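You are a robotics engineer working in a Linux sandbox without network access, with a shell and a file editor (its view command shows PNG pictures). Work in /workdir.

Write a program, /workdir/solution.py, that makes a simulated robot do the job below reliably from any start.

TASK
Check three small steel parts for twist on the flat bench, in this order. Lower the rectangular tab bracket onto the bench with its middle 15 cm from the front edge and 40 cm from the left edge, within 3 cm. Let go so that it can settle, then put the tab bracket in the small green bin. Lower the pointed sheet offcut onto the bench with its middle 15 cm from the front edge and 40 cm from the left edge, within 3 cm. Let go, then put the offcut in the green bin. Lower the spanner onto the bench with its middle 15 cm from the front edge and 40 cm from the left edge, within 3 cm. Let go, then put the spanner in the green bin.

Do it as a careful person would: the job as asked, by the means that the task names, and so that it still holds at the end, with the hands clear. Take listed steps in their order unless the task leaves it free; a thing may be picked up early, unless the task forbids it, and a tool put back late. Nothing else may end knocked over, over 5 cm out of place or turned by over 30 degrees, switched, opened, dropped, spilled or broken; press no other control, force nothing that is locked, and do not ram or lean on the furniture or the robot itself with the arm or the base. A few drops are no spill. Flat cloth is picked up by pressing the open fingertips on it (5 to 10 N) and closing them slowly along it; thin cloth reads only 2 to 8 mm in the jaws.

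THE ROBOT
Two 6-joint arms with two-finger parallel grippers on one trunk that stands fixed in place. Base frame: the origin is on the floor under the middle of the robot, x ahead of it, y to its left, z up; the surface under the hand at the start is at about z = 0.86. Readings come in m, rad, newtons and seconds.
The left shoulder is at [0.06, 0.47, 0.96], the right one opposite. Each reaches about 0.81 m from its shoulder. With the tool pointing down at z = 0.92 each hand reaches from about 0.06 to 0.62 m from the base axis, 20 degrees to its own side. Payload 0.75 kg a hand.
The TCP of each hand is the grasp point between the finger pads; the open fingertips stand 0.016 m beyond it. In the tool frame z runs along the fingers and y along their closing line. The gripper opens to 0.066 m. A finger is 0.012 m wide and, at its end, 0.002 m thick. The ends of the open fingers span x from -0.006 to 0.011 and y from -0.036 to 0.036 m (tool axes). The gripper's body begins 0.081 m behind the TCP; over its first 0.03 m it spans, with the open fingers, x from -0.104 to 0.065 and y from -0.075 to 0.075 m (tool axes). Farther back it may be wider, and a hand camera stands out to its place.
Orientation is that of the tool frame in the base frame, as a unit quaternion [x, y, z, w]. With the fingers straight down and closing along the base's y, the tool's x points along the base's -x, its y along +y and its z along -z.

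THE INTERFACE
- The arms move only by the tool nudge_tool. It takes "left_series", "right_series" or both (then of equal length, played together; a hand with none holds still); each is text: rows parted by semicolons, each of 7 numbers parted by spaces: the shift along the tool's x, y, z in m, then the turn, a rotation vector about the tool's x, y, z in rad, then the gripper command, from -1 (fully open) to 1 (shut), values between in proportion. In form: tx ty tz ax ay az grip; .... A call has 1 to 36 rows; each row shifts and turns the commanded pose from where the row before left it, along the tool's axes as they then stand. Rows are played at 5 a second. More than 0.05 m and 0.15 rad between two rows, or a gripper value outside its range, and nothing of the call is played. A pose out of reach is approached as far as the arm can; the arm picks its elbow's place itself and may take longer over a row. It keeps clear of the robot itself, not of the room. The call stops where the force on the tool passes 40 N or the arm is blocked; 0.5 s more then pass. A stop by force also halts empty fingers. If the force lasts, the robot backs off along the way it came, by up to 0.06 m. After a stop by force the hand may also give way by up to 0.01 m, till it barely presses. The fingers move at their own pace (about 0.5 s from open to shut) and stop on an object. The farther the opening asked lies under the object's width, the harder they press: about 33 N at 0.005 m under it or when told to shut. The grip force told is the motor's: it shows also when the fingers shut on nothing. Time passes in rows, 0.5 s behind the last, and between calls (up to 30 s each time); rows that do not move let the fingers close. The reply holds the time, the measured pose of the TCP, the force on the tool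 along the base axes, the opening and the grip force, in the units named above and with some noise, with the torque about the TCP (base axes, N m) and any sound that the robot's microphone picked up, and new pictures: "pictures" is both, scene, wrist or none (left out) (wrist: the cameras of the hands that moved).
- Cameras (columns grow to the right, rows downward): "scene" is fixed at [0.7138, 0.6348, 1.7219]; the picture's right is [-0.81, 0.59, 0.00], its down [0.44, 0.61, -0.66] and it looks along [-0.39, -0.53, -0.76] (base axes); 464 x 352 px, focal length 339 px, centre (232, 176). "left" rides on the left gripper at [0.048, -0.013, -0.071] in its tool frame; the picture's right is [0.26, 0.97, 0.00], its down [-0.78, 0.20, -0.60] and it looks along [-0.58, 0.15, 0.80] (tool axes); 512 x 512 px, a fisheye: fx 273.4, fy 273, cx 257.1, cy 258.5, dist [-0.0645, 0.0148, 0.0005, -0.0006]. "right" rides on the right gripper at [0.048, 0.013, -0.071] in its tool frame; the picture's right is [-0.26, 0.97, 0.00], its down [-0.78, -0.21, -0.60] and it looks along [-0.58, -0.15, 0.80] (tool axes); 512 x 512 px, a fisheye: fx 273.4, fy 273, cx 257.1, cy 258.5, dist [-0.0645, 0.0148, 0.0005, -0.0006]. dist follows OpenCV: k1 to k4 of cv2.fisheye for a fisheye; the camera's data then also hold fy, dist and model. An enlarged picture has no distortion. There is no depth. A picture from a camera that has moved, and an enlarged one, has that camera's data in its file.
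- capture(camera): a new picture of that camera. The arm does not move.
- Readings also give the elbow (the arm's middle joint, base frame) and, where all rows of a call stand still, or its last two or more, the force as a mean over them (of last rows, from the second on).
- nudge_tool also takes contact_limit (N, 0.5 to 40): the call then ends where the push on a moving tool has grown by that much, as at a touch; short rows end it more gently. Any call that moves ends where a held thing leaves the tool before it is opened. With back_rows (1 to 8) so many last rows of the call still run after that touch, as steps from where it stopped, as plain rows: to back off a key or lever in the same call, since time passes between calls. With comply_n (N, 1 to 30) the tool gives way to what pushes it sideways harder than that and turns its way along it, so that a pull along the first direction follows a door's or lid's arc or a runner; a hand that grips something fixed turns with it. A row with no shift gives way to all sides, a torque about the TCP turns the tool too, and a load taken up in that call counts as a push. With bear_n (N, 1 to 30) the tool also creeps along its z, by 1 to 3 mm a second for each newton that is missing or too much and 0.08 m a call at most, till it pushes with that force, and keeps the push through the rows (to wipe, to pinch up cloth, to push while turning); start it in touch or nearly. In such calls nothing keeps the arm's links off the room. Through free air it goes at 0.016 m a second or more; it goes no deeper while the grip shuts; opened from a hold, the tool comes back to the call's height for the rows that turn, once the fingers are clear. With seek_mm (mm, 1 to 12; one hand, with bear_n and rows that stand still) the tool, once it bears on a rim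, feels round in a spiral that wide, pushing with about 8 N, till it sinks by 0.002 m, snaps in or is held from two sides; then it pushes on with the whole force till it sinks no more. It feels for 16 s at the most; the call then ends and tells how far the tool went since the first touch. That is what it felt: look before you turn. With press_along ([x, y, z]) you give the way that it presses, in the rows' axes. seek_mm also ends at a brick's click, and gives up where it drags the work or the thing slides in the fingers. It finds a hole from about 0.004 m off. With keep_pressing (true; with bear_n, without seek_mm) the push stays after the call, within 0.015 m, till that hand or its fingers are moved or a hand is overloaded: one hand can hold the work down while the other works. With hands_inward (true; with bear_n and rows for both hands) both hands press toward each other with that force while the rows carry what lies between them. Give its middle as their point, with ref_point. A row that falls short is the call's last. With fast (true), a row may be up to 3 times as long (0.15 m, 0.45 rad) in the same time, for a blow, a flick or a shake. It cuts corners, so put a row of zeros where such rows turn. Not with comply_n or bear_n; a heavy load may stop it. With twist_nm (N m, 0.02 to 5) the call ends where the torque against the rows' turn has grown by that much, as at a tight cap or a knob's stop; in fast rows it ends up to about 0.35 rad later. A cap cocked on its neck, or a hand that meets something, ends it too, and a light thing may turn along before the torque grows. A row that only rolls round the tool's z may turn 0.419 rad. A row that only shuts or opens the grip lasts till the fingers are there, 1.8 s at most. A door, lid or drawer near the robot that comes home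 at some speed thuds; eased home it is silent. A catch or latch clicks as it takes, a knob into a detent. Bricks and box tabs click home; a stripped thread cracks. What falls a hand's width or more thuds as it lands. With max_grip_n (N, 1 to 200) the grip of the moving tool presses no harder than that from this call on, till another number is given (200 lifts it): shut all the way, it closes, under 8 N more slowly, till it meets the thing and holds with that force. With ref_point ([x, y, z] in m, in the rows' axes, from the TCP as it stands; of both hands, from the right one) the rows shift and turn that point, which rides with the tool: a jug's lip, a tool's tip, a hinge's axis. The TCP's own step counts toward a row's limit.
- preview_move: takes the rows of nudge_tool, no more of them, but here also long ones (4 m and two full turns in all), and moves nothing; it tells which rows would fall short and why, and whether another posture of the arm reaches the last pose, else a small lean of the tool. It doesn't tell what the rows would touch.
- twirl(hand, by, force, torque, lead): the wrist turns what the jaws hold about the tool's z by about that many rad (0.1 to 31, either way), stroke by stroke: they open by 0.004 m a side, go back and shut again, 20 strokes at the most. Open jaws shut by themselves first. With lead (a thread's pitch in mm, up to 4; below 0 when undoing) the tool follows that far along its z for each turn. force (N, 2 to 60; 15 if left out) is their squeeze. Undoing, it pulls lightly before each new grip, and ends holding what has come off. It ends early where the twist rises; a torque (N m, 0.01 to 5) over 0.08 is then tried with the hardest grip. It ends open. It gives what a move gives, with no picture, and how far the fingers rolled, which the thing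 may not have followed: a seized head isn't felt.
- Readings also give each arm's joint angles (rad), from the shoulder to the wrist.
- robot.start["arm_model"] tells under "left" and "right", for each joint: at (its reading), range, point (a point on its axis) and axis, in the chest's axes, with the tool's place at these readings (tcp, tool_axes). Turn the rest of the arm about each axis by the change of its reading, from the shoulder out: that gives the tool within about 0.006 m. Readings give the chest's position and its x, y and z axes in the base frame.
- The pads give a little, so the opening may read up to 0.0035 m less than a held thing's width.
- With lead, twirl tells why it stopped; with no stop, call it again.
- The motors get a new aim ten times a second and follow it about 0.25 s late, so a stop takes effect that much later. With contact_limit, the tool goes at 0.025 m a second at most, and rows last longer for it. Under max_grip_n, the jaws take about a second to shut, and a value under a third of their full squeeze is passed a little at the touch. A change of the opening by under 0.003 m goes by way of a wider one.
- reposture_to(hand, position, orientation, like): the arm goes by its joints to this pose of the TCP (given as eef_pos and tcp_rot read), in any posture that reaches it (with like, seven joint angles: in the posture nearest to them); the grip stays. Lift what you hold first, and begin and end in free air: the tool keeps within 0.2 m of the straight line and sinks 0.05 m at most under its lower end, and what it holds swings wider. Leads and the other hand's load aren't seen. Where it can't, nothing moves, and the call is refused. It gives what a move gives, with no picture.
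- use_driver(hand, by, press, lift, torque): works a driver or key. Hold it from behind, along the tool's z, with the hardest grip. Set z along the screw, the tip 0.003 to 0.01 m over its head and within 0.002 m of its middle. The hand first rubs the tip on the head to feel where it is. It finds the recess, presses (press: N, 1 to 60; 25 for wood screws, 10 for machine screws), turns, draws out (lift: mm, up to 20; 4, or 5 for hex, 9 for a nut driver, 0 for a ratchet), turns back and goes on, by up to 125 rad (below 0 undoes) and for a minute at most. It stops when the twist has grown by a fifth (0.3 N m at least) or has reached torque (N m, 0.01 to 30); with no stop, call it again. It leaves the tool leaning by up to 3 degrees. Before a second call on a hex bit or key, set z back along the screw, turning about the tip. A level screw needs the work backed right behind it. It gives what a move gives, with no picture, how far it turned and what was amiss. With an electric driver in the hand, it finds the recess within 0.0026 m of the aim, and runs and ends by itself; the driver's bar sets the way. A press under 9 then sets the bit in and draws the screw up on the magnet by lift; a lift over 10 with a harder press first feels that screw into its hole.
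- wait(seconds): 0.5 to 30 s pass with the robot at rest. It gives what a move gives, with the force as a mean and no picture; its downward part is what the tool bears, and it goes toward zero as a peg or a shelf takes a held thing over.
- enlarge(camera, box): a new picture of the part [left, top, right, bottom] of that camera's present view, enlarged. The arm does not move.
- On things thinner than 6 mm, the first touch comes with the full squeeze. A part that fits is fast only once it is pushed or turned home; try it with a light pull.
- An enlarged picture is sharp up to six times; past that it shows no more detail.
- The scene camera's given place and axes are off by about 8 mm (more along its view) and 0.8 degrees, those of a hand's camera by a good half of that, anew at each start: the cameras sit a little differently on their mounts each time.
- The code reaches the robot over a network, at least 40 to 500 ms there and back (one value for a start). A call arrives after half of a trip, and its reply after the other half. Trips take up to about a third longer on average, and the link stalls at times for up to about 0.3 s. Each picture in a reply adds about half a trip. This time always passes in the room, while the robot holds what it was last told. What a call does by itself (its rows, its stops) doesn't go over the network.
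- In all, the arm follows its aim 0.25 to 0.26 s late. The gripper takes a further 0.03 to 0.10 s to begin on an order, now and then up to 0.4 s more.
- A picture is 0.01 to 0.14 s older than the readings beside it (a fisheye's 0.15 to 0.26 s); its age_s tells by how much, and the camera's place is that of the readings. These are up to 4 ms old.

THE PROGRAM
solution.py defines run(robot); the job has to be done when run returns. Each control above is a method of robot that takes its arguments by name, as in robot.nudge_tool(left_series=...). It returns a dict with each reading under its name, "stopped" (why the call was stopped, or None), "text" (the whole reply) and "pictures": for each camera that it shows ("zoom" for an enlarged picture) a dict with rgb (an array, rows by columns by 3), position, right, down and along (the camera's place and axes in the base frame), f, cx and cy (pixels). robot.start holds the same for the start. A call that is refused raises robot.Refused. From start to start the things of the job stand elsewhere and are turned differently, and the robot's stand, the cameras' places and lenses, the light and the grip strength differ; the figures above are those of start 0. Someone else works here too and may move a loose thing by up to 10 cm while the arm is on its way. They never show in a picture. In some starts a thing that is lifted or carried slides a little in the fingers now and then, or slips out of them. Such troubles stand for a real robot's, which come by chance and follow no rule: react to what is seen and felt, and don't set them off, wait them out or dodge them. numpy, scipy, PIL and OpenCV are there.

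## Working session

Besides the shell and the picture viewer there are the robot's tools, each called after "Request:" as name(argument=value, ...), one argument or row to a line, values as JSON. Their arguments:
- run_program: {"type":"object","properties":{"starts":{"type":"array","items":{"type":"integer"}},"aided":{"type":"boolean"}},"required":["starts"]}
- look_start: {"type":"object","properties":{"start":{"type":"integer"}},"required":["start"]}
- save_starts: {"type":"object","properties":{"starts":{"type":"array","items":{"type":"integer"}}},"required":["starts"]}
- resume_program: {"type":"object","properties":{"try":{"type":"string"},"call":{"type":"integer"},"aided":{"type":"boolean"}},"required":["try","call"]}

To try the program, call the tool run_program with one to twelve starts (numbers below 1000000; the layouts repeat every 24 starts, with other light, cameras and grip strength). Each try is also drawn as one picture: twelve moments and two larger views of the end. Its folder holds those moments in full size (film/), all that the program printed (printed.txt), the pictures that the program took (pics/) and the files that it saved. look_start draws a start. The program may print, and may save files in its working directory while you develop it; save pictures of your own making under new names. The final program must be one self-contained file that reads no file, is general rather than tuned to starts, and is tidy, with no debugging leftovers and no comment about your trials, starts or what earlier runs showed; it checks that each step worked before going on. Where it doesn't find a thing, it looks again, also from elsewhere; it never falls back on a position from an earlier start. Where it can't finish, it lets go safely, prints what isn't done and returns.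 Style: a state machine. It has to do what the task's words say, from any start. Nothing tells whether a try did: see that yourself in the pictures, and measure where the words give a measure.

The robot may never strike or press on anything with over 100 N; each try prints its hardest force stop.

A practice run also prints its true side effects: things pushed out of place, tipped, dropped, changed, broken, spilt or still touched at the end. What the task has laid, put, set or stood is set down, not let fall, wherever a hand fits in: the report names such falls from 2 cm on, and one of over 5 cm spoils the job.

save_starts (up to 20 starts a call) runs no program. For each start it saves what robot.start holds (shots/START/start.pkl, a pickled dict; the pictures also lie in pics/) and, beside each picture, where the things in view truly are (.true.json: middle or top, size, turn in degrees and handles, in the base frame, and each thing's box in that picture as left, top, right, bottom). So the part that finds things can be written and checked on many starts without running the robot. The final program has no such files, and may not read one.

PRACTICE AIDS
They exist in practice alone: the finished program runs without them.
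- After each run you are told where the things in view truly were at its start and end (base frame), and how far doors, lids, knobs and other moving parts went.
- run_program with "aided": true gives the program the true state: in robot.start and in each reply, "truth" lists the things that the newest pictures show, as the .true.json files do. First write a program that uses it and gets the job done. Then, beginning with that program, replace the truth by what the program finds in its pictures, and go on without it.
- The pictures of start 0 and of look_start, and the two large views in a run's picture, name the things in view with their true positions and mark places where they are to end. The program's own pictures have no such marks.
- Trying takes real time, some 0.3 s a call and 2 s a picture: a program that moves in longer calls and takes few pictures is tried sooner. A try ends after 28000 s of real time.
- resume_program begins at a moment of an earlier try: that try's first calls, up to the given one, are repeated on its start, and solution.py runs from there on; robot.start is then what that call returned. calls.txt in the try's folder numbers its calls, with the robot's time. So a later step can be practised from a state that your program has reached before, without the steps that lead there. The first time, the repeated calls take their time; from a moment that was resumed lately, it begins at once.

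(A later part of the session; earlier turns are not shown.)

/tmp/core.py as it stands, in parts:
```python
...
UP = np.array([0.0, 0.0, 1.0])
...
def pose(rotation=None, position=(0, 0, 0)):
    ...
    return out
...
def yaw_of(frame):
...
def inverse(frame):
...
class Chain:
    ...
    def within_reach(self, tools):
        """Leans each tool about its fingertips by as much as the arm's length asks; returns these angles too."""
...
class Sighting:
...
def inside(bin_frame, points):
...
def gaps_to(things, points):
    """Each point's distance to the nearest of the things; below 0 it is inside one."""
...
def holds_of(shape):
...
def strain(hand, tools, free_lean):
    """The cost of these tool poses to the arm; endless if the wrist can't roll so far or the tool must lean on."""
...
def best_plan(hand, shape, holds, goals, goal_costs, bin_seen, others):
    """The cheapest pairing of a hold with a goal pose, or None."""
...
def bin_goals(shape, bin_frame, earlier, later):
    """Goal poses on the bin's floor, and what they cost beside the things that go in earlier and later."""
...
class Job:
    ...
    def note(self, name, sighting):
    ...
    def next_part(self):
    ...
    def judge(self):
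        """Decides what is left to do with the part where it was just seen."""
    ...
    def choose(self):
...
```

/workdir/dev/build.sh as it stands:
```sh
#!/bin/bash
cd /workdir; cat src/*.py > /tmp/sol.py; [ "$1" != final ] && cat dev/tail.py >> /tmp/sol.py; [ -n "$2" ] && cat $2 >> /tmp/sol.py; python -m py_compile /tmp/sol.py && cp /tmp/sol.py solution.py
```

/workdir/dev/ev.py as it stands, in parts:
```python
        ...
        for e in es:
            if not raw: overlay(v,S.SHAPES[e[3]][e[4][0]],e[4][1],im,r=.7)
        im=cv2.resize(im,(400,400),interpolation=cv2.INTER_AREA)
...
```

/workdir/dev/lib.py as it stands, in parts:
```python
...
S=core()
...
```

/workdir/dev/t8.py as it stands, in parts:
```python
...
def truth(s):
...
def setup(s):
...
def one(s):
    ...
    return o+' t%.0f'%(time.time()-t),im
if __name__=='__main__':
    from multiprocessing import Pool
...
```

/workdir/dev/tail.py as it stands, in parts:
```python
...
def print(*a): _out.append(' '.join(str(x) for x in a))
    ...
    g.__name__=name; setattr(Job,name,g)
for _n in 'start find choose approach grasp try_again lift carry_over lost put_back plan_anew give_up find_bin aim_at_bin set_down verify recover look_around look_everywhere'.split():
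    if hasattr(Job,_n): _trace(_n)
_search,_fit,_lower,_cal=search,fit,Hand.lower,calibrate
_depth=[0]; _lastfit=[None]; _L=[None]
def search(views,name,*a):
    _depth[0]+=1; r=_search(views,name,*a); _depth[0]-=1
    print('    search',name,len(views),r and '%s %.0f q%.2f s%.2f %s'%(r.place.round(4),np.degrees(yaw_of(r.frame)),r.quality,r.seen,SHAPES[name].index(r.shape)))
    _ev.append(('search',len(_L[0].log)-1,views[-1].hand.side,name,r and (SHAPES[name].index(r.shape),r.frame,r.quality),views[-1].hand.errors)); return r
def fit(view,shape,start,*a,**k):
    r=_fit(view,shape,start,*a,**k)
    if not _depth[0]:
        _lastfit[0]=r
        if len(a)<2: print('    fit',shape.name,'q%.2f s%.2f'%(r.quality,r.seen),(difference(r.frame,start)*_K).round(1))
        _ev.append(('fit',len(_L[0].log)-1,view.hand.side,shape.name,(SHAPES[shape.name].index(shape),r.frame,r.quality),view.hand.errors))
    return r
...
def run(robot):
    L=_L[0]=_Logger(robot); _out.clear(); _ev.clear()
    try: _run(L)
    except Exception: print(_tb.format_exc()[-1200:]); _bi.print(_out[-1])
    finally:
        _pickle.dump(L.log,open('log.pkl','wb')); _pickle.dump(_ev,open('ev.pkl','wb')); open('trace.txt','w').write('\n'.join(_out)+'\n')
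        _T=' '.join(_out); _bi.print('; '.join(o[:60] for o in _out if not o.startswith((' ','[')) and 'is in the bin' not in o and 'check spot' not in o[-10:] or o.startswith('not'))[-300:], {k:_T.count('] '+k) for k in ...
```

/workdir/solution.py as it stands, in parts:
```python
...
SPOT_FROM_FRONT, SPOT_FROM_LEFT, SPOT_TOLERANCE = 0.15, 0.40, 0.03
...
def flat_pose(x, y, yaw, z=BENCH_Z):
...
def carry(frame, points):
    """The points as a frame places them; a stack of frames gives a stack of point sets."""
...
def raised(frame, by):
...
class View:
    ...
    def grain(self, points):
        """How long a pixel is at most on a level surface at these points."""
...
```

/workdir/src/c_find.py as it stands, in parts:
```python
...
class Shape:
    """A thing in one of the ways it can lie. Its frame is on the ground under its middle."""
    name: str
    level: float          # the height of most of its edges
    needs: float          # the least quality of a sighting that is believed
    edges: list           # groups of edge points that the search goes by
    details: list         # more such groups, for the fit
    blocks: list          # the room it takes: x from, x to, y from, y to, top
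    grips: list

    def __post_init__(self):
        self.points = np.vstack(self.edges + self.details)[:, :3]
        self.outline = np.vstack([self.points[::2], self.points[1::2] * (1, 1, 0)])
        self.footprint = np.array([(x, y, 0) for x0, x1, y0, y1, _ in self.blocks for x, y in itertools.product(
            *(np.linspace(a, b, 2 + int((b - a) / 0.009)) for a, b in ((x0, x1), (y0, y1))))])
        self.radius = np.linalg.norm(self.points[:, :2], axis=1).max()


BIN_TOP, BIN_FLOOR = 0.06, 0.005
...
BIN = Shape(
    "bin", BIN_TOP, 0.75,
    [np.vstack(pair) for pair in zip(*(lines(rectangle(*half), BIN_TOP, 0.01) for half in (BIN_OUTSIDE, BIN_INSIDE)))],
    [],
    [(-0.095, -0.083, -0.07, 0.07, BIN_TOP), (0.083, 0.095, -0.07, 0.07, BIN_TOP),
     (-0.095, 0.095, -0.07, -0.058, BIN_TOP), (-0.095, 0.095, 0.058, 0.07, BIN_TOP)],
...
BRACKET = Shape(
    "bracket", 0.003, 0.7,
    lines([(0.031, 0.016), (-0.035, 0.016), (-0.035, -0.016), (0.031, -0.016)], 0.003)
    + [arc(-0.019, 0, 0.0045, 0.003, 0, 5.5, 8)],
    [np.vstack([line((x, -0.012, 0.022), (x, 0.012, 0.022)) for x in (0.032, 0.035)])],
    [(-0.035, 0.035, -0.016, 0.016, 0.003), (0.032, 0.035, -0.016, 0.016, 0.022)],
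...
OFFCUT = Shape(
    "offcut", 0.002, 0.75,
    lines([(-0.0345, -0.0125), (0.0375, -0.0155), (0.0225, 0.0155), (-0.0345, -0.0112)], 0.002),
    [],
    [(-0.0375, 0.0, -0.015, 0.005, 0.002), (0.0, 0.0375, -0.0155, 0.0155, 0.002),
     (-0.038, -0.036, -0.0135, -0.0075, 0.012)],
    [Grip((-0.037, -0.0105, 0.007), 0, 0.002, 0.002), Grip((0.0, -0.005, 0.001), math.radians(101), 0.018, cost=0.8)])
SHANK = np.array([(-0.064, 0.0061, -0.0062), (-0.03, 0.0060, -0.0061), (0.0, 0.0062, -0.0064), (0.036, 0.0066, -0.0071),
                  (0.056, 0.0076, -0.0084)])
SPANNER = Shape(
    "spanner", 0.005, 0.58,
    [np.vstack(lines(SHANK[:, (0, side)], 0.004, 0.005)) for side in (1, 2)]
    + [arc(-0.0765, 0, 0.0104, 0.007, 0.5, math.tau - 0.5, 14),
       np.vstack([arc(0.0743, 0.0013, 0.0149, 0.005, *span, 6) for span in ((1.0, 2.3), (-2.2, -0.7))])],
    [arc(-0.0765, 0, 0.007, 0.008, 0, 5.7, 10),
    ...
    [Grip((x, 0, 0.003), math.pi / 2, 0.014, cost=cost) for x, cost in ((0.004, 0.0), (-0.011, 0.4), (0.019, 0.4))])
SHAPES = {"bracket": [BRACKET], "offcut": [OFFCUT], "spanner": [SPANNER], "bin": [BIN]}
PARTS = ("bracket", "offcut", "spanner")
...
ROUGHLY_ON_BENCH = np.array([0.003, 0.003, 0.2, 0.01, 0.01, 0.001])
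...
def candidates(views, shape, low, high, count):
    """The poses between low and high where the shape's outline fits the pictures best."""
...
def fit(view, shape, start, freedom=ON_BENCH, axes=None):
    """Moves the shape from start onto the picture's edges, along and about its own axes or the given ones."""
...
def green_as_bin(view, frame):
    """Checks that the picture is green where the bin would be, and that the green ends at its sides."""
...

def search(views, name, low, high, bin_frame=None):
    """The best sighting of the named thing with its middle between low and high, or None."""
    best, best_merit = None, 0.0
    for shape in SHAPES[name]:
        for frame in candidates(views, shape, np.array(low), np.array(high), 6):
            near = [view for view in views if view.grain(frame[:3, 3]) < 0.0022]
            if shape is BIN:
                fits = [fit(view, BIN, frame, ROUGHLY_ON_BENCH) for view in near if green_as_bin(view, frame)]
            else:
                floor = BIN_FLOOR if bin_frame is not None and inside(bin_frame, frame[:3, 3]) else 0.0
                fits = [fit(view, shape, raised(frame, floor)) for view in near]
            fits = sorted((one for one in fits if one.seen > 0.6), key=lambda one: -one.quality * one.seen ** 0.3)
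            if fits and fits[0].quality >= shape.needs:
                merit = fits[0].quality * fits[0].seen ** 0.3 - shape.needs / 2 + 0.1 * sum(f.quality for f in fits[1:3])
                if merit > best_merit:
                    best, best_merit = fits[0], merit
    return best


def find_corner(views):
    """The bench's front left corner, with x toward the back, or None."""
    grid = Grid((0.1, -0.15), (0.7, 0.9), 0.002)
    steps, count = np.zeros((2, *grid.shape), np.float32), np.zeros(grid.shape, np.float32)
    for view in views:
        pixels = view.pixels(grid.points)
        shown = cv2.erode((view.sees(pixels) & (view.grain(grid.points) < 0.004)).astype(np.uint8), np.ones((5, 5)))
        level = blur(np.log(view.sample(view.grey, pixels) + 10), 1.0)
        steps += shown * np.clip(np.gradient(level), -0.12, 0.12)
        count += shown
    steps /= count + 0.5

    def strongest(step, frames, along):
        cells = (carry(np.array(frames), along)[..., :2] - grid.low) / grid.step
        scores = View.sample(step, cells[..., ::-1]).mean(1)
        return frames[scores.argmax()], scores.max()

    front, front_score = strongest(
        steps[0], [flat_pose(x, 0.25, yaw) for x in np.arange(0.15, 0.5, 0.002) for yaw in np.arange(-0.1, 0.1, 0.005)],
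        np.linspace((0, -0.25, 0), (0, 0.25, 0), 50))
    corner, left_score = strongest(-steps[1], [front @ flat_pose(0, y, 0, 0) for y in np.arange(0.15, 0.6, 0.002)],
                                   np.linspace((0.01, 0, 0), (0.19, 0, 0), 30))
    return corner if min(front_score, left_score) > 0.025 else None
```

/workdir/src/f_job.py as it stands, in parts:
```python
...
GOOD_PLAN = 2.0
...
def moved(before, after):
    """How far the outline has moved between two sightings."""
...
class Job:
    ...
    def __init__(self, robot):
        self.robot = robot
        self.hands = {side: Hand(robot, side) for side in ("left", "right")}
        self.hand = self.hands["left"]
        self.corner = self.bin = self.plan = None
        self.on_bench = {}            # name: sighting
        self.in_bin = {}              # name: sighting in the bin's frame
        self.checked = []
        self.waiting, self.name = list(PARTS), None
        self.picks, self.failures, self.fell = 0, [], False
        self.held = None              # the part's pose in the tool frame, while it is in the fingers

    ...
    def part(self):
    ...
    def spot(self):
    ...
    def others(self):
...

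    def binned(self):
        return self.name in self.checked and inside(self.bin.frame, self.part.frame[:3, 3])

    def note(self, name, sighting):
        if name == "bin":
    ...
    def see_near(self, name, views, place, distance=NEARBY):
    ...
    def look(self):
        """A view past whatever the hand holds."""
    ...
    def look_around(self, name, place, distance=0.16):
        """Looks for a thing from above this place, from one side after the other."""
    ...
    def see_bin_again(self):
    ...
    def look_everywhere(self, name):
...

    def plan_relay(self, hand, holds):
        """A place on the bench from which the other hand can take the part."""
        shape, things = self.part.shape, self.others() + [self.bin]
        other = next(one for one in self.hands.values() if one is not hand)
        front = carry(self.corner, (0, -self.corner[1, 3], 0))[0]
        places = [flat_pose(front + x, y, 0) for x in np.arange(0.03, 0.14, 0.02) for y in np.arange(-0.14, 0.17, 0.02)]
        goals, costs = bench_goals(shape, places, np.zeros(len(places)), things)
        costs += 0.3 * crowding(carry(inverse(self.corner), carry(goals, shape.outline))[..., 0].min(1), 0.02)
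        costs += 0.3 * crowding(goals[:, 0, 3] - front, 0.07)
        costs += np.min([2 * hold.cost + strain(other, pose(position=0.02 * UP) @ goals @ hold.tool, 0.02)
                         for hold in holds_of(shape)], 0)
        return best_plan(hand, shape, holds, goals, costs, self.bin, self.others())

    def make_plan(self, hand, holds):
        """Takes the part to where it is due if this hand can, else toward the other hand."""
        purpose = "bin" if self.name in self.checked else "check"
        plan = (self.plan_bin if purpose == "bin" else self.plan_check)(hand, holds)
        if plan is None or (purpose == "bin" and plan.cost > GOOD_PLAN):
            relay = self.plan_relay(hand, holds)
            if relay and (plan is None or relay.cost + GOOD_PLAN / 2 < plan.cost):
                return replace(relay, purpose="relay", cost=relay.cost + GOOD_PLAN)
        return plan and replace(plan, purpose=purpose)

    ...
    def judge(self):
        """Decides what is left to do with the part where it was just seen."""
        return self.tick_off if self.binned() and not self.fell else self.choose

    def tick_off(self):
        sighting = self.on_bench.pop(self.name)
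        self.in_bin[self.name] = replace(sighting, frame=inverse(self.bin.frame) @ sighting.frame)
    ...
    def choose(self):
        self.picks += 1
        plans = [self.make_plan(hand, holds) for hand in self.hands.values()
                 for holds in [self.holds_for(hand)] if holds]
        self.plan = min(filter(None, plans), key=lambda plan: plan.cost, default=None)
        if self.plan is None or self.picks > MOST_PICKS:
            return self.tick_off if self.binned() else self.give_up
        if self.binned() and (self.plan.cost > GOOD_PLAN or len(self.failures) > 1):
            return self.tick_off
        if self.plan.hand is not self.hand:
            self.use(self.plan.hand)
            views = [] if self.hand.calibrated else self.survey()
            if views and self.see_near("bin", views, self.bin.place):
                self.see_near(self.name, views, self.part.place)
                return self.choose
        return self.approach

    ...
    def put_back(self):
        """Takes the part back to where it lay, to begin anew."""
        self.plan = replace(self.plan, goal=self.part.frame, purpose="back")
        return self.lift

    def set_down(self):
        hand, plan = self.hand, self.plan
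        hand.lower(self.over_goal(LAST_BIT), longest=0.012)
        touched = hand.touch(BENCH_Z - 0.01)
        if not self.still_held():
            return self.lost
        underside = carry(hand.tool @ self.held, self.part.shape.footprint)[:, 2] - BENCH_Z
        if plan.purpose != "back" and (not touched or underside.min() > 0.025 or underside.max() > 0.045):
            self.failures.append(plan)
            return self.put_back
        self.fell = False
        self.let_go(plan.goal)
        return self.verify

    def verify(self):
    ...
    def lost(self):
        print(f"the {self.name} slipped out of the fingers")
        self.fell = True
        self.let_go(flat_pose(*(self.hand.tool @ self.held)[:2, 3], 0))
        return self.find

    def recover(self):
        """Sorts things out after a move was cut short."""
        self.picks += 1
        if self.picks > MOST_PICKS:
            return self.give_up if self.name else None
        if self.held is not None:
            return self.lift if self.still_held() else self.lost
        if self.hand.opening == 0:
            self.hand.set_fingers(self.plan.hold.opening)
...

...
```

```bash
cd /workdir && python - <<'E'
def sub(f,a,b,n=1):
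    s=open(f).read(); assert s.count(a)>=1,(f,a); open(f,'w').write(s.replace(a,b,n))
f='src/f_job.py'
sub(f,'''        return self.tick_off if self.binned() and not self.fell else self.choose

    def tick_off(self):
''','''        if self.name not in self.checked or not inside(self.bin.frame, self.part.frame[:3, 3]):
            return self.choose
''')
sub(f,'''    def binned(self):
        return self.name in self.checked and inside(self.bin.frame, self.part.frame[:3, 3])

''','')
sub(f,'''            return self.tick_off if self.binned() else self.give_up
        if self.binned() and (self.plan.cost > GOOD_PLAN or len(self.failures) > 1):
            return self.tick_off
''','''            return self.give_up
''')
sub(f,'''        self.fell = False
''','')
sub(f,'''        self.fell = True
''','')
sub(f,"self.picks, self.failures, self.fell = 0, [], False","self.picks, self.failures = 0, []",2)
sub(f,'''        self.plan = min(filter(None, plans), key=lambda plan: plan.cost, default=None)
''','''        self.plan = min(filter(None, plans), key=lambda one: one.cost + 0.3 * (one.hand is not self.hand), default=None)
''')
sub(f,'''    def plan_relay(self, hand, holds):
        """A place on the bench from which the other hand can take the part."""
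        shape, things = self.part.shape, self.others() + [self.bin]
        other = next(one for one in self.hands.values() if one is not hand)
''','''    def plan_aside(self, hand, holds, taker):
        """A free place near the bench's front from which the taker can pick the part up again."""
        shape, things = self.part.shape, self.others() + [self.bin]
''')
sub(f,"np.arange(-0.14, 0.17, 0.02)]","np.arange(-0.14, 0.27, 0.02)]")
sub(f,"strain(other, pose(position=0.02 * UP)","strain(taker, pose(position=0.02 * UP)")
sub(f,'''            relay = self.plan_relay(hand, holds)
''','''            relay = self.plan_aside(hand, holds, next(one for one in self.hands.values() if one is not hand))
''')
sub(f,'''        """Takes the part back to where it lay, to begin anew."""
        self.plan = replace(self.plan, goal=self.part.frame, purpose="back")
''','''        """Takes the part to a free place, or else to where it lay, to begin anew."""
        plan = self.plan_aside(self.hand, [self.plan.hold], self.hand)
        self.plan = replace(self.plan, goal=plan.goal if plan and plan.cost < GOOD_PLAN else self.part.frame,
                            purpose="back")
''')
E
cat src/f_job.py
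```

```text
# ---------------------------------------------------------------- the job

# Where each hand looks at the bench from: x, y, z, spin and lean in degrees.
SURVEYS = {
    "left": ((0.38, 0.50, 1.06, 0, 0), (0.40, 0.42, 1.02, 50, 0), (0.40, 0.32, 1.06, 0, 0), (0.42, 0.34, 1.00, -55, 0),
             (0.40, 0.26, 1.02, -110, 0), (0.40, 0.14, 1.02, -60, 10), (0.38, 0.04, 1.04, -35, 25)),
    "right": ((0.35, -0.30, 1.06, 0, 0), (0.38, -0.25, 1.03, 55, 0), (0.38, -0.15, 1.03, 110, 0),
              (0.37, -0.06, 1.04, 60, 15), (0.36, 0.00, 1.04, 10, 25), (0.36, 0.06, 1.02, 60, 30))}
AREAS = {"left": ((0.2, -0.25), (0.66, 0.66)), "right": ((0.2, -0.45), (0.66, 0.25))}
PARKING = {"left": (0.30, 0.47, 1.12), "right": (0.30, -0.47, 1.12)}
HOVER = 0.085          # the fingertips' height on their way, clear of the bin
NEARBY = 0.125         # how far around its last place a thing is looked for
LAST_BIT = 0.011       # the height from which the hand feels its way down
EMPTY = 0.0006         # fingers that read less than this hold nothing
GOOD_PLAN = 2.0
MOST_PICKS, MOST_STATES = 12, 400


def moved(before, after):
    """How far the outline has moved between two sightings."""
    if before.shape is not after.shape:
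        return np.inf
    return np.linalg.norm(carry(before.frame, before.shape.outline) - carry(after.frame, after.shape.outline),
                          axis=1).max()


class Job:
    """The state machine. Each state does one step, checks it and returns the next state."""

    def __init__(self, robot):
        self.robot = robot
        self.hands = {side: Hand(robot, side) for side in ("left", "right")}
        self.hand = self.hands["left"]
        self.corner = self.bin = self.plan = None
        self.on_bench = {}            # name: sighting
        self.in_bin = {}              # name: sighting in the bin's frame
        self.checked = []
        self.waiting, self.name = list(PARTS), None
        self.picks, self.failures = 0, []
        self.held = None              # the part's pose in the tool frame, while it is in the fingers

    def run(self):
        state = self.start
        for _ in range(MOST_STATES):
            try:
                state = state()
            except (Stopped, self.robot.Refused) as trouble:
                print(f"a move was cut short: {trouble}")
                state = self.recover
            if state is None:
                break
        self.finish()

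    # ---- what is known

    @property
    def part(self):
        return self.on_bench[self.name]

    @property
    def spot(self):
        return self.corner @ flat_pose(SPOT_FROM_FRONT, -SPOT_FROM_LEFT, 0, 0)

    def others(self):
        binned = [replace(one, frame=self.bin.frame @ one.frame) for one in self.in_bin.values()]
        return binned + [one for name, one in self.on_bench.items() if name != self.name]

    def note(self, name, sighting):
        if name == "bin":
            yaw = yaw_of(sighting.frame)
            if self.bin and abs(wrap(yaw - yaw_of(self.bin.frame))) > math.pi / 2:
                yaw += math.pi
            self.bin = replace(sighting, frame=flat_pose(*sighting.place, yaw))
        else:
            self.on_bench[name] = sighting

    def see(self, name, views, low, high):
        low = np.clip(low, (self.corner[0, 3] - 0.01, -1), np.subtract(high, 0.01))
        sighting = search(views, name, low, high, self.bin.frame if self.bin else None)
        if sighting:
            self.note(name, sighting)
        return sighting

    def see_near(self, name, views, place, distance=NEARBY):
        return self.see(name, views, place - distance, place + distance)

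    # ---- looking

    def look(self):
        """A view past whatever the hand holds."""
        view = self.hand.look()
        if self.held is not None:
            view.leave_out(carry(view.tool @ self.held, self.part.shape.outline))
        return view

    def rise(self, picture=False):
        self.hand.lift(raised(self.hand.tool, BENCH_Z + HOVER - self.hand.tips[2]), picture)

    def park(self):
        self.rise()
        self.hand.move(self.hand.chain.outward_pose(PARKING[self.hand.side], 0, 0))

    def use(self, hand):
        if hand is not self.hand:
            self.park()
            self.hand = hand

    def survey(self):
        """Looks over the hand's side of the bench, and calibrates the hand if that isn't done."""
        hand, views = self.hand, []
        self.rise()
        for shift in (0.0, -0.025, 0.025):
            for *position, spin, lean in SURVEYS[hand.side]:
                hand.move(hand.chain.outward_pose(np.add(position, shift), *np.radians((spin, lean))), picture=True)
                views.append(hand.look())
            hand.calibrated = hand.calibrated or calibrate(hand, views) > 150
            if hand.calibrated:
                break
        return views

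    def look_around(self, name, place, distance=0.16):
        """Looks for a thing from above this place, from one side after the other."""
        hand, views = self.hand, []
        out = np.r_[place, 0] - hand.chain.shoulder * (1, 1, 0)
        position = hand.chain.shoulder * (1, 1, 0) + unit(out) * np.clip(np.linalg.norm(out), 0.25, 0.58)
        self.rise()
        for roll, height in ((0, 0.16), (1.2, 0.13), (-1.2, 0.13)):
            spin = math.atan2(out[1], out[0]) + roll
            hand.move(hand.chain.outward_pose(position + (BENCH_Z + height) * UP, spin, 0), picture=True)
            views.append(self.look())
            sighting = self.see_near(name, views, place, distance)
            if sighting:
                return sighting
        return None

    def see_bin_again(self):
        view = self.look()
        sighting = fit(view, BIN, self.bin.frame, ROUGHLY_ON_BENCH)
        if sighting.quality > BIN.needs and sighting.seen > 0.4 and green_as_bin(view, sighting.frame):
            self.note("bin", sighting)
            return sighting
        return self.see_near("bin", [view], self.bin.place) or self.look_around("bin", self.bin.place)

    def look_everywhere(self, name):
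        for hand in sorted(self.hands.values(), key=lambda one: one is not self.hand):
            self.use(hand)
            sighting = self.see(name, self.survey(), *AREAS[hand.side])
            if sighting:
                return sighting
        return None

    # ---- planning

    def holds_for(self, hand):
        """The ways in which this hand can take the part; those like one that has failed cost more."""
        holds = ways_to_pick(hand, self.part, self.others() + [self.bin], self.corner)
        for hold, plan in itertools.product(holds, self.failures):
            if plan.hand is hand and plan.hold.grip is hold.grip:
                hold.cost += 0.4 * (np.linalg.norm(difference(hold.tool, plan.hold.tool)[:3]) < 0.15)
        return holds

    def room_to_keep(self):
        """Where the parts that are still waiting would best lie in the bin."""
        kept = []
        for shape in (SHAPES[name][0] for name in reversed(self.waiting)):
            goals, costs = bin_goals(shape, self.bin.frame, self.others(), kept)
            for hand in self.hands.values():
                plan = best_plan(hand, shape, list(holds_of(shape)), goals, costs, self.bin, [])
                if plan and plan.cost < GOOD_PLAN:
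                    kept.append(Sighting(shape, plan.goal, 1, 1))
                    break
        return kept

    def plan_check(self, hand, holds):
        shifts = [(0, 0)] + [(0.012 * math.cos(a), 0.012 * math.sin(a)) for a in np.arange(8) * math.pi / 4]
        goals, costs = bench_goals(self.part.shape, [self.spot @ flat_pose(*shift, 0, 0) for shift in shifts],
                                   40 * np.linalg.norm(shifts, axis=1), self.others() + [self.bin])
        costs += 0.05 * np.abs(wrap(np.arctan2(goals[:, 1, 0], goals[:, 0, 0]) - yaw_of(self.part.frame)))
        return best_plan(hand, self.part.shape, holds, goals, costs, self.bin, self.others())

    def plan_bin(self, hand, holds):
        goals, costs = bin_goals(self.part.shape, self.bin.frame, self.others(), self.room_to_keep())
        return best_plan(hand, self.part.shape, holds, goals, costs, self.bin, self.others())

    def plan_aside(self, hand, holds, taker):
        """A free place near the bench's front from which the taker can pick the part up again."""
        shape, things = self.part.shape, self.others() + [self.bin]
        front = carry(self.corner, (0, -self.corner[1, 3], 0))[0]
        places = [flat_pose(front + x, y, 0) for x in np.arange(0.03, 0.14, 0.02) for y in np.arange(-0.14, 0.27, 0.02)]
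        goals, costs = bench_goals(shape, places, np.zeros(len(places)), things)
        costs += 0.3 * crowding(carry(inverse(self.corner), carry(goals, shape.outline))[..., 0].min(1), 0.02)
        costs += 0.3 * crowding(goals[:, 0, 3] - front, 0.07)
        costs += np.min([2 * hold.cost + strain(taker, pose(position=0.02 * UP) @ goals @ hold.tool, 0.02)
                         for hold in holds_of(shape)], 0)
        return best_plan(hand, shape, holds, goals, costs, self.bin, self.others())

    def make_plan(self, hand, holds):
        """Takes the part to where it is due if this hand can, else toward the other hand."""
        purpose = "bin" if self.name in self.checked else "check"
        plan = (self.plan_bin if purpose == "bin" else self.plan_check)(hand, holds)
        if plan is None or (purpose == "bin" and plan.cost > GOOD_PLAN):
            relay = self.plan_aside(hand, holds, next(one for one in self.hands.values() if one is not hand))
            if relay and (plan is None or relay.cost + GOOD_PLAN / 2 < plan.cost):
                return replace(relay, purpose="relay", cost=relay.cost + GOOD_PLAN)
        return plan and replace(plan, purpose=purpose)

    # ---- holding

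    def still_there(self):
        """Refines the part's place from close by, unless the fingers hide it; returns False if it has moved."""
        view, before = self.hand.look(), self.part
        sighting = fit(view, before.shape, before.frame)
        if sighting.quality > 0.8 * before.shape.needs:
            self.note(self.name, sighting)
        elif not self.see_near(self.name, [view], before.place):
            return sighting.seen < 0.75
        return moved(before, self.part) < 0.007

    def still_held(self):
        """Measures how the part sits in the fingers; returns False if it is no longer there."""
        view, shape = self.hand.look(), self.part.shape
        sighting = fit(view, shape, view.tool @ self.held, IN_FINGERS, view.tool @ pose(position=(0, 0, TIP)))
        if sighting.quality > 0.8 * shape.needs and sighting.seen > 0.6:
            self.held = inverse(view.tool) @ sighting.frame
        return self.hand.width > EMPTY

    def hanging(self, tool, height):
        """The tool's pose, moved up or down until the held part's lowest point is at this height over the bench."""
        for _ in range(3):
            leaning = self.hand.chain.within_reach(tool[None])[0][0]
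            tool = raised(tool, BENCH_Z + height - carry(leaning @ self.held, self.part.shape.outline)[:, 2].min())
        return tool

    def over_goal(self, height):
        """The tool's pose with the held part at this height over its goal."""
        goal, tool = self.plan.goal, self.plan.goal @ self.plan.hold.tool
        part = tool @ self.held
        tool = goal @ inverse(flat_pose(*part[:2, 3], yaw_of(part))) @ tool
        return self.hanging(tool, goal[2, 3] - BENCH_Z + height)

    def carrying_height(self):
        way = np.linspace(self.hand.tips[:2], self.plan.goal[:2, 3], 10)
        return HOVER if np.linalg.norm(way - self.bin.place, axis=1).min() < 0.21 else 0.04

    def let_go(self, frame):
        """Opens the fingers a little and lifts them off the part, which is taken to lie at frame."""
        self.held = None
        self.note(self.name, replace(self.part, frame=frame))
        self.hand.set_fingers(self.plan.hold.grip.width + (RELEASE_GAP if self.plan.purpose == "bin" else 0.012))
        self.rise(picture=True)

    def empty_hand(self):
        """Sets whatever is held down right where it is."""
        if self.held is not None:
            self.hand.touch(BENCH_Z - 0.01)
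            self.let_go(self.hand.tool @ self.held)

    # ---- the states

    def start(self):
        views = []
        for _ in range(2):
            views += self.survey()
            self.corner = find_corner(views)
            if self.corner is not None:
                break
        if self.corner is None or not self.hand.calibrated:
            print("the bench could not be made out")
            return None
        if not (self.see("bin", views, *AREAS["left"]) or self.look_everywhere("bin")):
            print("the green bin was not found")
            return None
        for name in PARTS:
            self.see(name, views, *AREAS["left"])
        return self.next_part

    def next_part(self):
        if not self.waiting:
            return None
        self.name = self.waiting.pop(0)
        self.picks, self.failures = 0, []
        return self.choose if self.name in self.on_bench else self.find

    def find(self):
        last = self.on_bench.pop(self.name, None)
        if (last and self.look_around(self.name, last.place)) or self.look_everywhere(self.name):
            return self.judge
        print(f"the {self.name} was not found")
        return self.next_part

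    def find_bin(self):
        if self.look_around("bin", self.bin.place) or self.look_everywhere("bin"):
            return self.judge
        print("the green bin was not found again")
        return None

    def judge(self):
        """Decides what is left to do with the part where it was just seen."""
        if self.name not in self.checked or not inside(self.bin.frame, self.part.frame[:3, 3]):
            return self.choose
        sighting = self.on_bench.pop(self.name)
        self.in_bin[self.name] = replace(sighting, frame=inverse(self.bin.frame) @ sighting.frame)
        print(f"the {self.name} is in the bin")
        return self.next_part

    def choose(self):
        self.picks += 1
        plans = [self.make_plan(hand, holds) for hand in self.hands.values()
                 for holds in [self.holds_for(hand)] if holds]
        self.plan = min(filter(None, plans), key=lambda one: one.cost + 0.3 * (one.hand is not self.hand), default=None)
        if self.plan is None or self.picks > MOST_PICKS:
            return self.give_up
        if self.plan.hand is not self.hand:
            self.use(self.plan.hand)
            views = [] if self.hand.calibrated else self.survey()
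            if views and self.see_near("bin", views, self.bin.place):
                self.see_near(self.name, views, self.part.place)
                return self.choose
        return self.approach

    def approach(self):
        hand, hold, expected = self.hand, self.plan.hold, self.part
        self.rise()
        hand.opening = hold.opening
        hand.move(raised(expected.frame @ hold.tool, HOVER), picture=True)
        if not self.see_near(self.name, [hand.look()], expected.place):
            if not self.look_around(self.name, expected.place):
                del self.on_bench[self.name]
                return self.find
            if moved(expected, self.part) > 0.012:
                return self.judge
            hand.move(raised(self.part.frame @ hold.tool, HOVER))
        return self.judge if moved(expected, self.part) > 0.012 else self.grasp

    def grasp(self):
        hand, hold = self.hand, self.plan.hold
        hand.move(raised(self.part.frame @ hold.tool, 0.035), step=0.015, picture=True)
        if not self.still_there():
            return self.try_again
        hand.lower(raised(self.part.frame @ hold.tool, LAST_BIT))
        if not (self.still_there() and hand.touch(BENCH_Z - 0.01) and self.still_there()):
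            return self.try_again
        off = carry(inverse(hand.tool) @ self.part.frame, hold.grip.point) - carry(inverse(hold.tool), hold.grip.point)
        if np.any(np.abs(off) > (0.004, (hold.opening - hold.grip.width) / 2, 0.009)):
            return self.try_again
        hand.set_fingers(0)
        if not max(hold.grip.width - 0.005, EMPTY) < hand.width < hold.grip.width + 0.006:
            hand.set_fingers(hold.opening)
            return self.try_again
        self.held = inverse(hold.tool)
        return self.lift

    def try_again(self):
        self.failures.append(self.plan)
        self.rise()
        return self.choose

    def lift(self):
        self.hand.lift(self.hanging(self.hand.tool, self.carrying_height()), picture=True)
        return self.carry_over if self.still_held() else self.lost

    def carry_over(self):
        self.hand.move(self.hanging(self.over_goal(0), self.carrying_height()), step=0.02, picture=True)
        if not self.still_held():
            return self.lost
        return self.aim_at_bin if self.plan.purpose == "bin" else self.aim_at_bench

    def aim_at_bench(self):
        """Makes sure that nothing has been moved to where the part is to lie."""
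        view, goal = self.look(), self.plan.goal
        for name in self.waiting:
            self.see_near(name, [view], goal[:2, 3], 0.1)
        if self.plan.purpose != "back" and gaps_to(self.others(), carry(goal, self.part.shape.footprint)).min() < 0.002:
            return self.plan_anew
        return self.set_down

    def aim_at_bin(self):
        hand, before = self.hand, self.bin
        if not self.see_bin_again():
            return self.put_back
        if moved(before, self.bin) > 0.012:
            return self.plan_anew
        self.plan.goal = self.bin.frame @ inverse(before.frame) @ self.plan.goal
        entry = self.over_goal(BIN_TOP - BIN_FLOOR + 0.008)
        hand.lower(entry)
        for _ in range(3):
            miss = hand.tips - carry(entry, (0, 0, TIP))
            if np.linalg.norm(miss[:2]) < 0.0018:
                break
            hand.move(raised(entry, miss[2] - 0.0015))
        return self.set_down

    def plan_anew(self):
        self.picks += 1
        plan = self.make_plan(self.hand, [self.plan.hold])
        if plan is None or plan.cost > GOOD_PLAN or self.picks > MOST_PICKS:
            return self.put_back
        self.plan = plan
        return self.lift

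    def put_back(self):
        """Takes the part to a free place, or else to where it lay, to begin anew."""
        plan = self.plan_aside(self.hand, [self.plan.hold], self.hand)
        self.plan = replace(self.plan, goal=plan.goal if plan and plan.cost < GOOD_PLAN else self.part.frame,
                            purpose="back")
        return self.lift

    def set_down(self):
        hand, plan = self.hand, self.plan
        hand.lower(self.over_goal(LAST_BIT), longest=0.012)
        touched = hand.touch(BENCH_Z - 0.01)
        if not self.still_held():
            return self.lost
        underside = carry(hand.tool @ self.held, self.part.shape.footprint)[:, 2] - BENCH_Z
        if plan.purpose != "back" and (not touched or underside.min() > 0.025 or underside.max() > 0.045):
            self.failures.append(plan)
            return self.put_back
        self.let_go(plan.goal)
        return self.verify

    def verify(self):
        place, purpose = self.plan.goal[:2, 3], self.plan.purpose
        seen = self.see_near(self.name, [self.look()], place, 0.04) or self.look_around(self.name, place, 0.04)
        if not seen and purpose != "bin":
            return self.find
        if purpose == "back":
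            return self.find_bin
        if purpose == "check":
            off = np.linalg.norm(self.part.place - self.spot[:2, 3])
            if off < 0.75 * SPOT_TOLERANCE:
                self.robot.wait(seconds=1.5)
                self.checked.append(self.name)
                print(f"the {self.name} lies {1000 * off:.0f} mm from the check spot")
        return self.judge

    def lost(self):
        print(f"the {self.name} slipped out of the fingers")
        self.let_go(flat_pose(*(self.hand.tool @ self.held)[:2, 3], 0))
        return self.find

    def recover(self):
        """Sorts things out after a move was cut short."""
        self.picks += 1
        if self.picks > MOST_PICKS:
            return self.give_up if self.name else None
        if self.held is not None:
            return self.lift if self.still_held() else self.lost
        if self.hand.opening == 0:
            self.hand.set_fingers(self.plan.hold.opening)
        return self.find if self.name else self.start

    def give_up(self):
        print(f"the {self.name} could not be taken where it is due")
        self.empty_hand()
        return self.next_part

    def finish(self):
        for step in (self.empty_hand, self.park):
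            try:
                step()
            except (Stopped, self.robot.Refused) as trouble:
                print(f"a move was cut short: {trouble}")
        for name in PARTS:
            if name not in self.checked:
                print(f"not done: the {name} was not laid on the check spot")
            if name not in self.in_bin:
                print(f"not done: the {name} is not in the bin")


def run(robot):
    Job(robot).run()
```

```bash
cd /workdir && python - <<'E'
def sub(f,a,b,n=1):
    s=open(f).read(); assert s.count(a)>=1,(f,a); open(f,'w').write(s.replace(a,b,n))
f='src/f_job.py'; s=open(f).read()
a=s.index('    def verify(self):'); b=s.index('    def lost(self):')
s=s[:a]+'''    def verify_on_bench(self):
        place = self.plan.goal[:2, 3]
        if not (self.see_near(self.name, [self.look()], place, 0.04) or self.look_around(self.name, place)):
            return self.find
        off = np.linalg.norm(self.part.place - self.spot[:2, 3])
        if self.plan.purpose == "check" and off < 0.75 * SPOT_TOLERANCE:
            self.robot.wait(seconds=SETTLING)
            self.checked.append(self.name)
            print(f"the {self.name} has settled {1000 * off:.0f} mm from the check spot")
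        return self.judge

    def verify_in_bin(self):
        """A part that was let go in the bin counts as there unless it shows elsewhere or the bin has moved."""
        before, place, view = self.bin, self.plan.goal[:2, 3], self.look()
        if not self.see_bin_again() or moved(before, self.bin) > 0.02:
            return self.find_bin
        if not self.see_near(self.name, [view], place, 0.04):
            self.look_around(self.name, place)
        return self.judge

'''+s[b:]
s=s.replace('''        return self.verify

''','''        return {"bin": self.verify_in_bin, "back": self.find_bin}.get(plan.purpose, self.verify_on_bench)

''')
s=s.replace('''self.look_everywhere("bin"):
            return self.judge
''','''self.look_everywhere("bin"):
            return self.find
''')
s=s.replace('''    if before.shape is not after.shape:
        return np.inf
    return np.linalg.norm(carry(before.frame, before.shape.outline) - carry(after.frame, after.shape.outline),
                          axis=1).max()
''','''    outline = before.shape.outline
    return np.linalg.norm(carry(before.frame, outline) - carry(after.frame, outline), axis=1).max()
''')
s=s.replace("search(views, name, low, high,","search(views, SHAPES[name], low, high,")
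s=s.replace("(SHAPES[name][0] for name in reversed(self.waiting))","(SHAPES[name] for name in reversed(self.waiting))")
s=s.replace('''GOOD_PLAN = 2.0
''','''SETTLING = 1.5         # seconds
GOOD_PLAN = 2.0        # the cost up to which a plan is taken without looking for another way
''')
s=s.replace('''        places = [flat_pose(front + x, y, 0) for x in np.arange(0.03, 0.14, 0.02) for y in np.arange(-0.14, 0.27, 0.02)]
''','''        places = [flat_pose(front + x, y, 0) for x in np.arange(0.03, 0.14, 0.02) for y in np.arange(-0.14, 0.3, 0.02)]
''')
open(f,'w').write(s)
f='src/c_find.py'; s=open(f).read()
a=s.index('def search('); b=s.index('def find_corner')
s=s[:a]+'''def search(views, shape, low, high, bin_frame=None):
    """The best sighting of the shape with its middle between low and high, or None."""
    best, best_merit = None, 0.0
    for frame in candidates(views, shape, np.array(low), np.array(high), 6):
        near = [view for view in views if view.grain(frame[:3, 3]) < 0.0022]
        if shape is BIN:
            fits = [fit(view, BIN, frame, ROUGHLY_ON_BENCH) for view in near if green_as_bin(view, frame)]
        else:
            floor = BIN_FLOOR if bin_frame is not None and inside(bin_frame, frame[:3, 3]) else 0.0
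            fits = [fit(view, shape, raised(frame, floor)) for view in near]
        fits = sorted((one for one in fits if one.seen > 0.6), key=lambda one: -one.quality * one.seen ** 0.3)
        if fits and fits[0].quality >= shape.needs:
            merit = fits[0].quality * fits[0].seen ** 0.3 + 0.1 * sum(one.quality for one in fits[1:3])
            if merit > best_merit:
                best, best_merit = fits[0], merit
    return best


'''+s[b:]
s=s.replace('''SHAPES = {"bracket": [BRACKET], "offcut": [OFFCUT], "spanner": [SPANNER], "bin": [BIN]}''','''SHAPES = {shape.name: shape for shape in (BIN, BRACKET, OFFCUT, SPANNER)}''')
s=s.replace('''"""A thing in one of the ways it can lie. Its frame is on the ground under its middle."""''','''"""The model of a thing. Its frame is on the ground under its middle."""''')
s=s.replace('''SHANK = np.array([(-0.064, 0.0061, -0.0062), (-0.03, 0.0060, -0.0061), (0.0, 0.0062, -0.0064), (0.036, 0.0066, -0.0071),
                  (0.056, 0.0076, -0.0084)])''','''SHANK = np.array([(-0.064, 0.0061, -0.0062), (-0.03, 0.0060, -0.0061), (0.0, 0.0062, -0.0064),
                  (0.036, 0.0066, -0.0071), (0.056, 0.0076, -0.0084)])''')
open(f,'w').write(s)
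f='dev/tail.py'
sub(f,'''def search(views,name,*a):
    _depth[0]+=1; r=_search(views,name,*a); _depth[0]-=1''','''def search(views,shape,*a):
    name=shape.name; _depth[0]+=1; r=_search(views,shape,*a); _depth[0]-=1''')
sub(f,"SHAPES[name].index(r.shape)","0",2)
sub(f,"SHAPES[shape.name].index(shape)","0")
sub(f,"set_down verify recover","set_down verify_in_bin verify_on_bench recover")
sub(f,"'check spot' not in o[-10:]","'has settled' not in o")
sub('dev/ev.py',"S.SHAPES[e[3]][e[4][0]]","S.SHAPES[e[3]]",2)
sub('dev/spot.py',"lies (","settled (")
E
dev/build.sh && awk 'length>120{print FILENAME": "FNR": "length}' src/*.py; python -m pyflakes src/../solution.py 2>/dev/null | head; cat dev/t8.py | head -30
```

```text
from lib import *
import json
def truth(s):
    T={}
    for f in glob.glob('../shots/%d/pics/*.true.json'%s):
        d=json.load(open(f))
        for t in (d if isinstance(d,list) else d.get('things',d.get('truth',[]))):
            for k in ('bracket','offcut','spanner','green bin','bench'):
                if k in t['name'] and 'goal' not in t['name']: T[k.split()[-1]]=t
    return T
def setup(s):
    class R: start=pickle.load(open('../shots/%d/start.pkl'%s,'rb'))
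    T=truth(s); j=S.Job(R); b=T['bench']['centre']; j.corner=S.flat_pose(b[0]-.36,b[1]+1.21,0)
    for n in ('bin',)+S.PARTS: j.note(n,S.Sighting(S.SHAPES[n][0],S.flat_pose(*T[n]['centre'][:2],np.radians(T[n]['yaw'])),1,1))
    for h in j.hands.values(): h.calibrated=True
    j.use=lambda h:setattr(j,'hand',h)
    return j
def one(s):
    j=setup(s); o='%2d L%.3f'%(s,np.linalg.norm(j.bin.place-[.06,.47])); t=time.time(); S.print=lambda *a:0
    while j.next_part():
        o+=' |'
        for k in range(4):
            j.choose(); p=j.plan
            if p is None: o+=' NONE'; break
            o+=' %s%s g%d l%.0f %.1f'%(p.hand.side[0].upper(),p.purpose[0],j.part.shape.grips.index(p.hold.grip),np.degrees(np.arccos(-p.hold.tool[2,2])),p.cost)
            j.note(j.name,S.replace(j.part,frame=p.goal))
            if p.purpose=='check': j.checked.append(j.name)
            if p.purpose=='bin': j.judge(); break
    im=np.full((150,200,3),255,np.uint8)
    for sh,f in [(S.BIN,np.eye(4))]+[(x.shape,x.frame) for x in j.in_bin.values()]:
```

```bash
cd /workdir/dev && sed -i 's/S.SHAPES\[n\]\[0\]/S.SHAPES[n]/' t8.py && tail -n +31 t8.py | head -12; cat > t9.py <<'E'
from lib import *
import multiprocessing as mp
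src=open('t8.py').read(); exec(src[:src.index('def one')])
cv2.setNumThreads(1)
def one(seed):
    rng=np.random.default_rng(seed); s=seed%24; j=setup(s); S.print=lambda *a:0
    name=['bin','bin','bin','bracket','offcut','spanner'][rng.integers(6)]
    things=dict(j.on_bench,bin=j.bin); t=things.pop(name)
    for _ in range(200):
        a=rng.uniform(0,6.28); f=S.flat_pose(*(t.place+rng.uniform(.07,.1)*np.array([np.cos(a),np.sin(a)])),S.yaw_of(t.frame)+rng.uniform(-.45,.45)*(name!='bin'))
        P=S.carry(f,t.shape.footprint); c=S.carry(S.inverse(j.corner),P)
        if c[:,0].min()>.005 and c[:,1].max()<-.01 and S.gaps_to(list(things.values()),P).min()>.015 and (name!='bin' or not any(S.inside(f,x.frame[:3,3]) for x in things.values())): break
    j.note(name,S.replace(t,frame=f)); o='%3d %s %s'%(seed,name,f[:2,3].round(2)); worst=0
    while j.next_part():
        o+=' |'
        for k in range(5):
            j.choose(); p=j.plan
            if p is None: o+=' NONE'; worst=99; break
            o+=' %s%s %.1f'%(p.hand.side[0].upper(),p.purpose[0],p.cost); worst=max(worst,p.cost-2*(p.purpose=='relay'))
            j.note(j.name,S.replace(j.part,frame=p.goal))
            if p.purpose=='check': j.checked.append(j.name)
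            if p.purpose=='bin': j.judge(); break
        else: worst=50
    return worst,o
if __name__=='__main__':
    with mp.Pool(2) as p: R=p.map(one,range(int(sys.argv[1]),int(sys.argv[2])),1)
    for w,o in sorted(R,reverse=True)[:16]: print(o)
    print(len(R),np.percentile([r[0] for r in R],[50,75,90]))
E
export OMP_NUM_THREADS=1 OPENBLAS_NUM_THREADS=1; time python t9.py 0 120
```

```text
        P=S.carry(f,sh.points); dots(im,np.c_[100+P[:,0]*1e3,75-P[:,1]*1e3],col=(0,0,0),r=.8)
    cv2.putText(im,str(s),(2,12),0,.4,(0,0,255))
    return o+' t%.0f'%(time.time()-t),im
if __name__=='__main__':
    from multiprocessing import Pool
    ims=[]
    for o,im in Pool(2).imap(one,[int(a) for a in sys.argv[1:]] or range(24)): print(o,flush=True); ims.append(im)
    save(ims,6)
113 bin [ 0.53 -0.01] | Lc 0.0 Lb 2.0 | Lc 0.0 Lr 2.0 Rb 1.3 | Lc 0.0 Lr 2.0 Lr 2.0 Lr 2.0 Lr 2.0
 92 bin [ 0.51 -0.04] | Lc 0.1 Lr 2.0 Rb 0.8 | Lc 0.0 Lb 1.9 | Lc 0.1 Lr 2.0 Lr 2.0 Lr 2.0 Lr 2.0
 56 bin [ 0.51 -0.02] | Lc 0.0 Lr 2.1 Rb 1.0 | Lc 0.0 Lb 1.2 | Lc 0.0 Lr 2.1 Lr 2.2 Lr 2.2 Lr 2.2
 44 offcut [0.46 0.2 ] | Lc 11.8 Lb 1.3 | Lc 0.0 Lb 1.1 | Lc 0.1 Lb 1.5
 83 offcut [0.38 0.23] | Lc 11.8 Lb 0.7 | Lc 0.0 Lb 0.1 | Lc 0.0 Lb 0.6
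 62 bin [ 0.46 -0.07] | Lc 0.0 Lb 1.8 | Lc 0.0 Lb 1.8 | Lc 0.0 Lr 2.0 Rb 0.9
 18 spanner [0.47 0.3 ] | Lc 0.3 Lb 1.1 | Lc 0.1 Lb 1.2 | Lc 0.0 Lb 1.7
 90 bracket [0.28 0.24] | Lc 0.0 Lb 1.2 | Lc 0.0 Lb 1.2 | Lc 0.0 Lb 1.7
 66 spanner [0.46 0.31] | Lc 0.0 Lb 1.2 | Lc 0.0 Lb 1.2 | Lc 0.0 Lb 1.7
101 bin [ 0.43 -0.09] | Lc 0.1 Lb 1.3 | Lc 0.0 Lb 1.7 | Lc 0.1 Lr 2.2 Rb 0.1
 77 bin [ 0.4  -0.09] | Lc 0.1 Lb 1.6 | Lc 0.0 Lb 1.2 | Lc 0.1 Lb 1.7
 20 spanner [0.33 0.46] | Lc 0.1 Lb 1.3 | Lc 0.0 Lb 1.0 | Lc 0.1 Lb 1.6
 76 bracket [0.43 0.24] | Lc 0.0 Lb 1.5 | Lc 0.0 Lb 1.6 | Lc 0.0 Lr 2.5 Rb 1.6
 28 bracket [0.42 0.27] | Lc 0.0 Lb 1.5 | Lc 0.0 Lb 1.6 | Lc 0.0 Lr 2.5 Rb 1.6
  4 offcut [0.4  0.23] | Lc 0.6 Lb 1.5 | Lc 0.0 Lb 1.6 | Lc 0.0 Lr 2.5 Rb 1.6
 65 bin [ 0.4  -0.08] | Lc 0.0 Lb 1.5 | Lc 0.0 Lb 1.1 | Lc 0.0 Lb 1.6
120 [0.9678 1.4451 1.6179]
real	2m23.055s
user	4m35.799s
sys	0m5.292s
```

```bash
cd /workdir/dev && cat > t10.py <<'E'
from lib import *
src=open('t8.py').read(); exec(src[:src.index('def one')])
j=setup(17); sh=S.SPANNER; H=list(S.holds_of(sh)); st=S.strain
for lim in (.17,.45):
  S.strain=lambda h,t,f:st(h,t,lim if f>.1 else f)
  for x,y in ((.49,-.07),(.53,-.01),(.55,0),(.58,-.07),(.57,-.02),(.55,.02)):
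    o=''
    for yaw in (0,30,60,90,120,150):
        b=S.Sighting(S.BIN,S.flat_pose(x,y,np.radians(yaw)),1,1); g,c=S.bin_goals(sh,b.frame,[],[]); P=[S.best_plan(h,sh,H,g,c,b,[]) for h in j.hands.values()]; P=[p for p in P if p]
        if not P: o+=' NONE      '; continue
        p=min(P,key=lambda p:p.cost); o+=' %s%4.1f e%2.0f'%(p.hand.side[0],p.cost,np.degrees(p.hand.chain.within_reach((p.goal@p.hold.tool)[None])[1][0]))+' '
    print(lim,x,y,o)
E
python t10.py; python - <<'E'
import sys; sys.path.insert(0,'/workdir/dev')
from lib import *
src=open('/workdir/dev/t8.py').read(); exec(src[:src.index('def one')])
print(sorted([tuple(truth(s)['bin']['centre'][:2]) for s in range(24)])[::-1][:12])
E
```

```text
0.17 0.49 -0.07  r 0.1 e 0  r 0.0 e 0  r 0.0 e 0  r 0.0 e 0  r 0.1 e 0  r 0.1 e 0 
0.17 0.53 -0.01  r 1.8 e 6  r 1.4 e 6  r 1.4 e 6  r 2.0 e 8  l 2.2 e 9  l 2.1 e10 
0.17 0.55 0  r 4.0 e 9  r 2.8 e10  r 3.2 e10  l 4.0 e 9  l 3.3 e 9  l 2.9 e10 
0.17 0.58 -0.07  r 1.5 e 6  r 1.5 e 7  r 1.2 e 5  r 2.0 e 2  r 4.7 e 9  r 2.6 e 6 
0.17 0.57 -0.02  r 4.0 e 9  r 2.8 e10  r 3.2 e10  r 4.3 e 9  l 5.7 e 8  l 5.6 e10 
0.17 0.55 0.02  l 2.2 e 9  l 4.2 e 9  r 4.6 e 7  l 2.6 e10  l 1.8 e 8  l 1.8 e10 
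0.45 0.49 -0.07  r 0.1 e 0  r 0.0 e 0  r 0.0 e 0  r 0.0 e 0  r 0.1 e 0  r 0.1 e 0 
0.45 0.53 -0.01  r 1.8 e 6  r 1.4 e 6  r 1.4 e 6  r 2.0 e 8  l 2.0 e11  l 2.1 e10 
0.45 0.55 0  l 3.2 e13  r 2.3 e12  r 2.6 e12  r 3.4 e14  l 2.4 e13  l 2.4 e11 
0.45 0.58 -0.07  r 1.5 e 6  r 1.5 e 7  r 1.2 e 5  r 2.0 e 2  r 3.9 e15  r 2.6 e 6 
0.45 0.57 -0.02  r 3.2 e12  r 2.4 e12  r 2.9 e13  r 3.5 e14  l 5.1 e16  l 5.0 e21 
0.45 0.55 0.02  l 2.2 e 9  r 3.6 e16  r 3.7 e15  l 2.6 e10  l 1.8 e 8  l 1.8 e10 
[(0.485, -0.074), (0.449, -0.111), (0.433, -0.058), (0.422, -0.044), (0.419, -0.064), (0.418, -0.042), (0.417, -0.07), (0.414, -0.027), (0.413, -0.072), (0.41, -0.04), (0.404, -0.134), (0.396, -0.085)]
```

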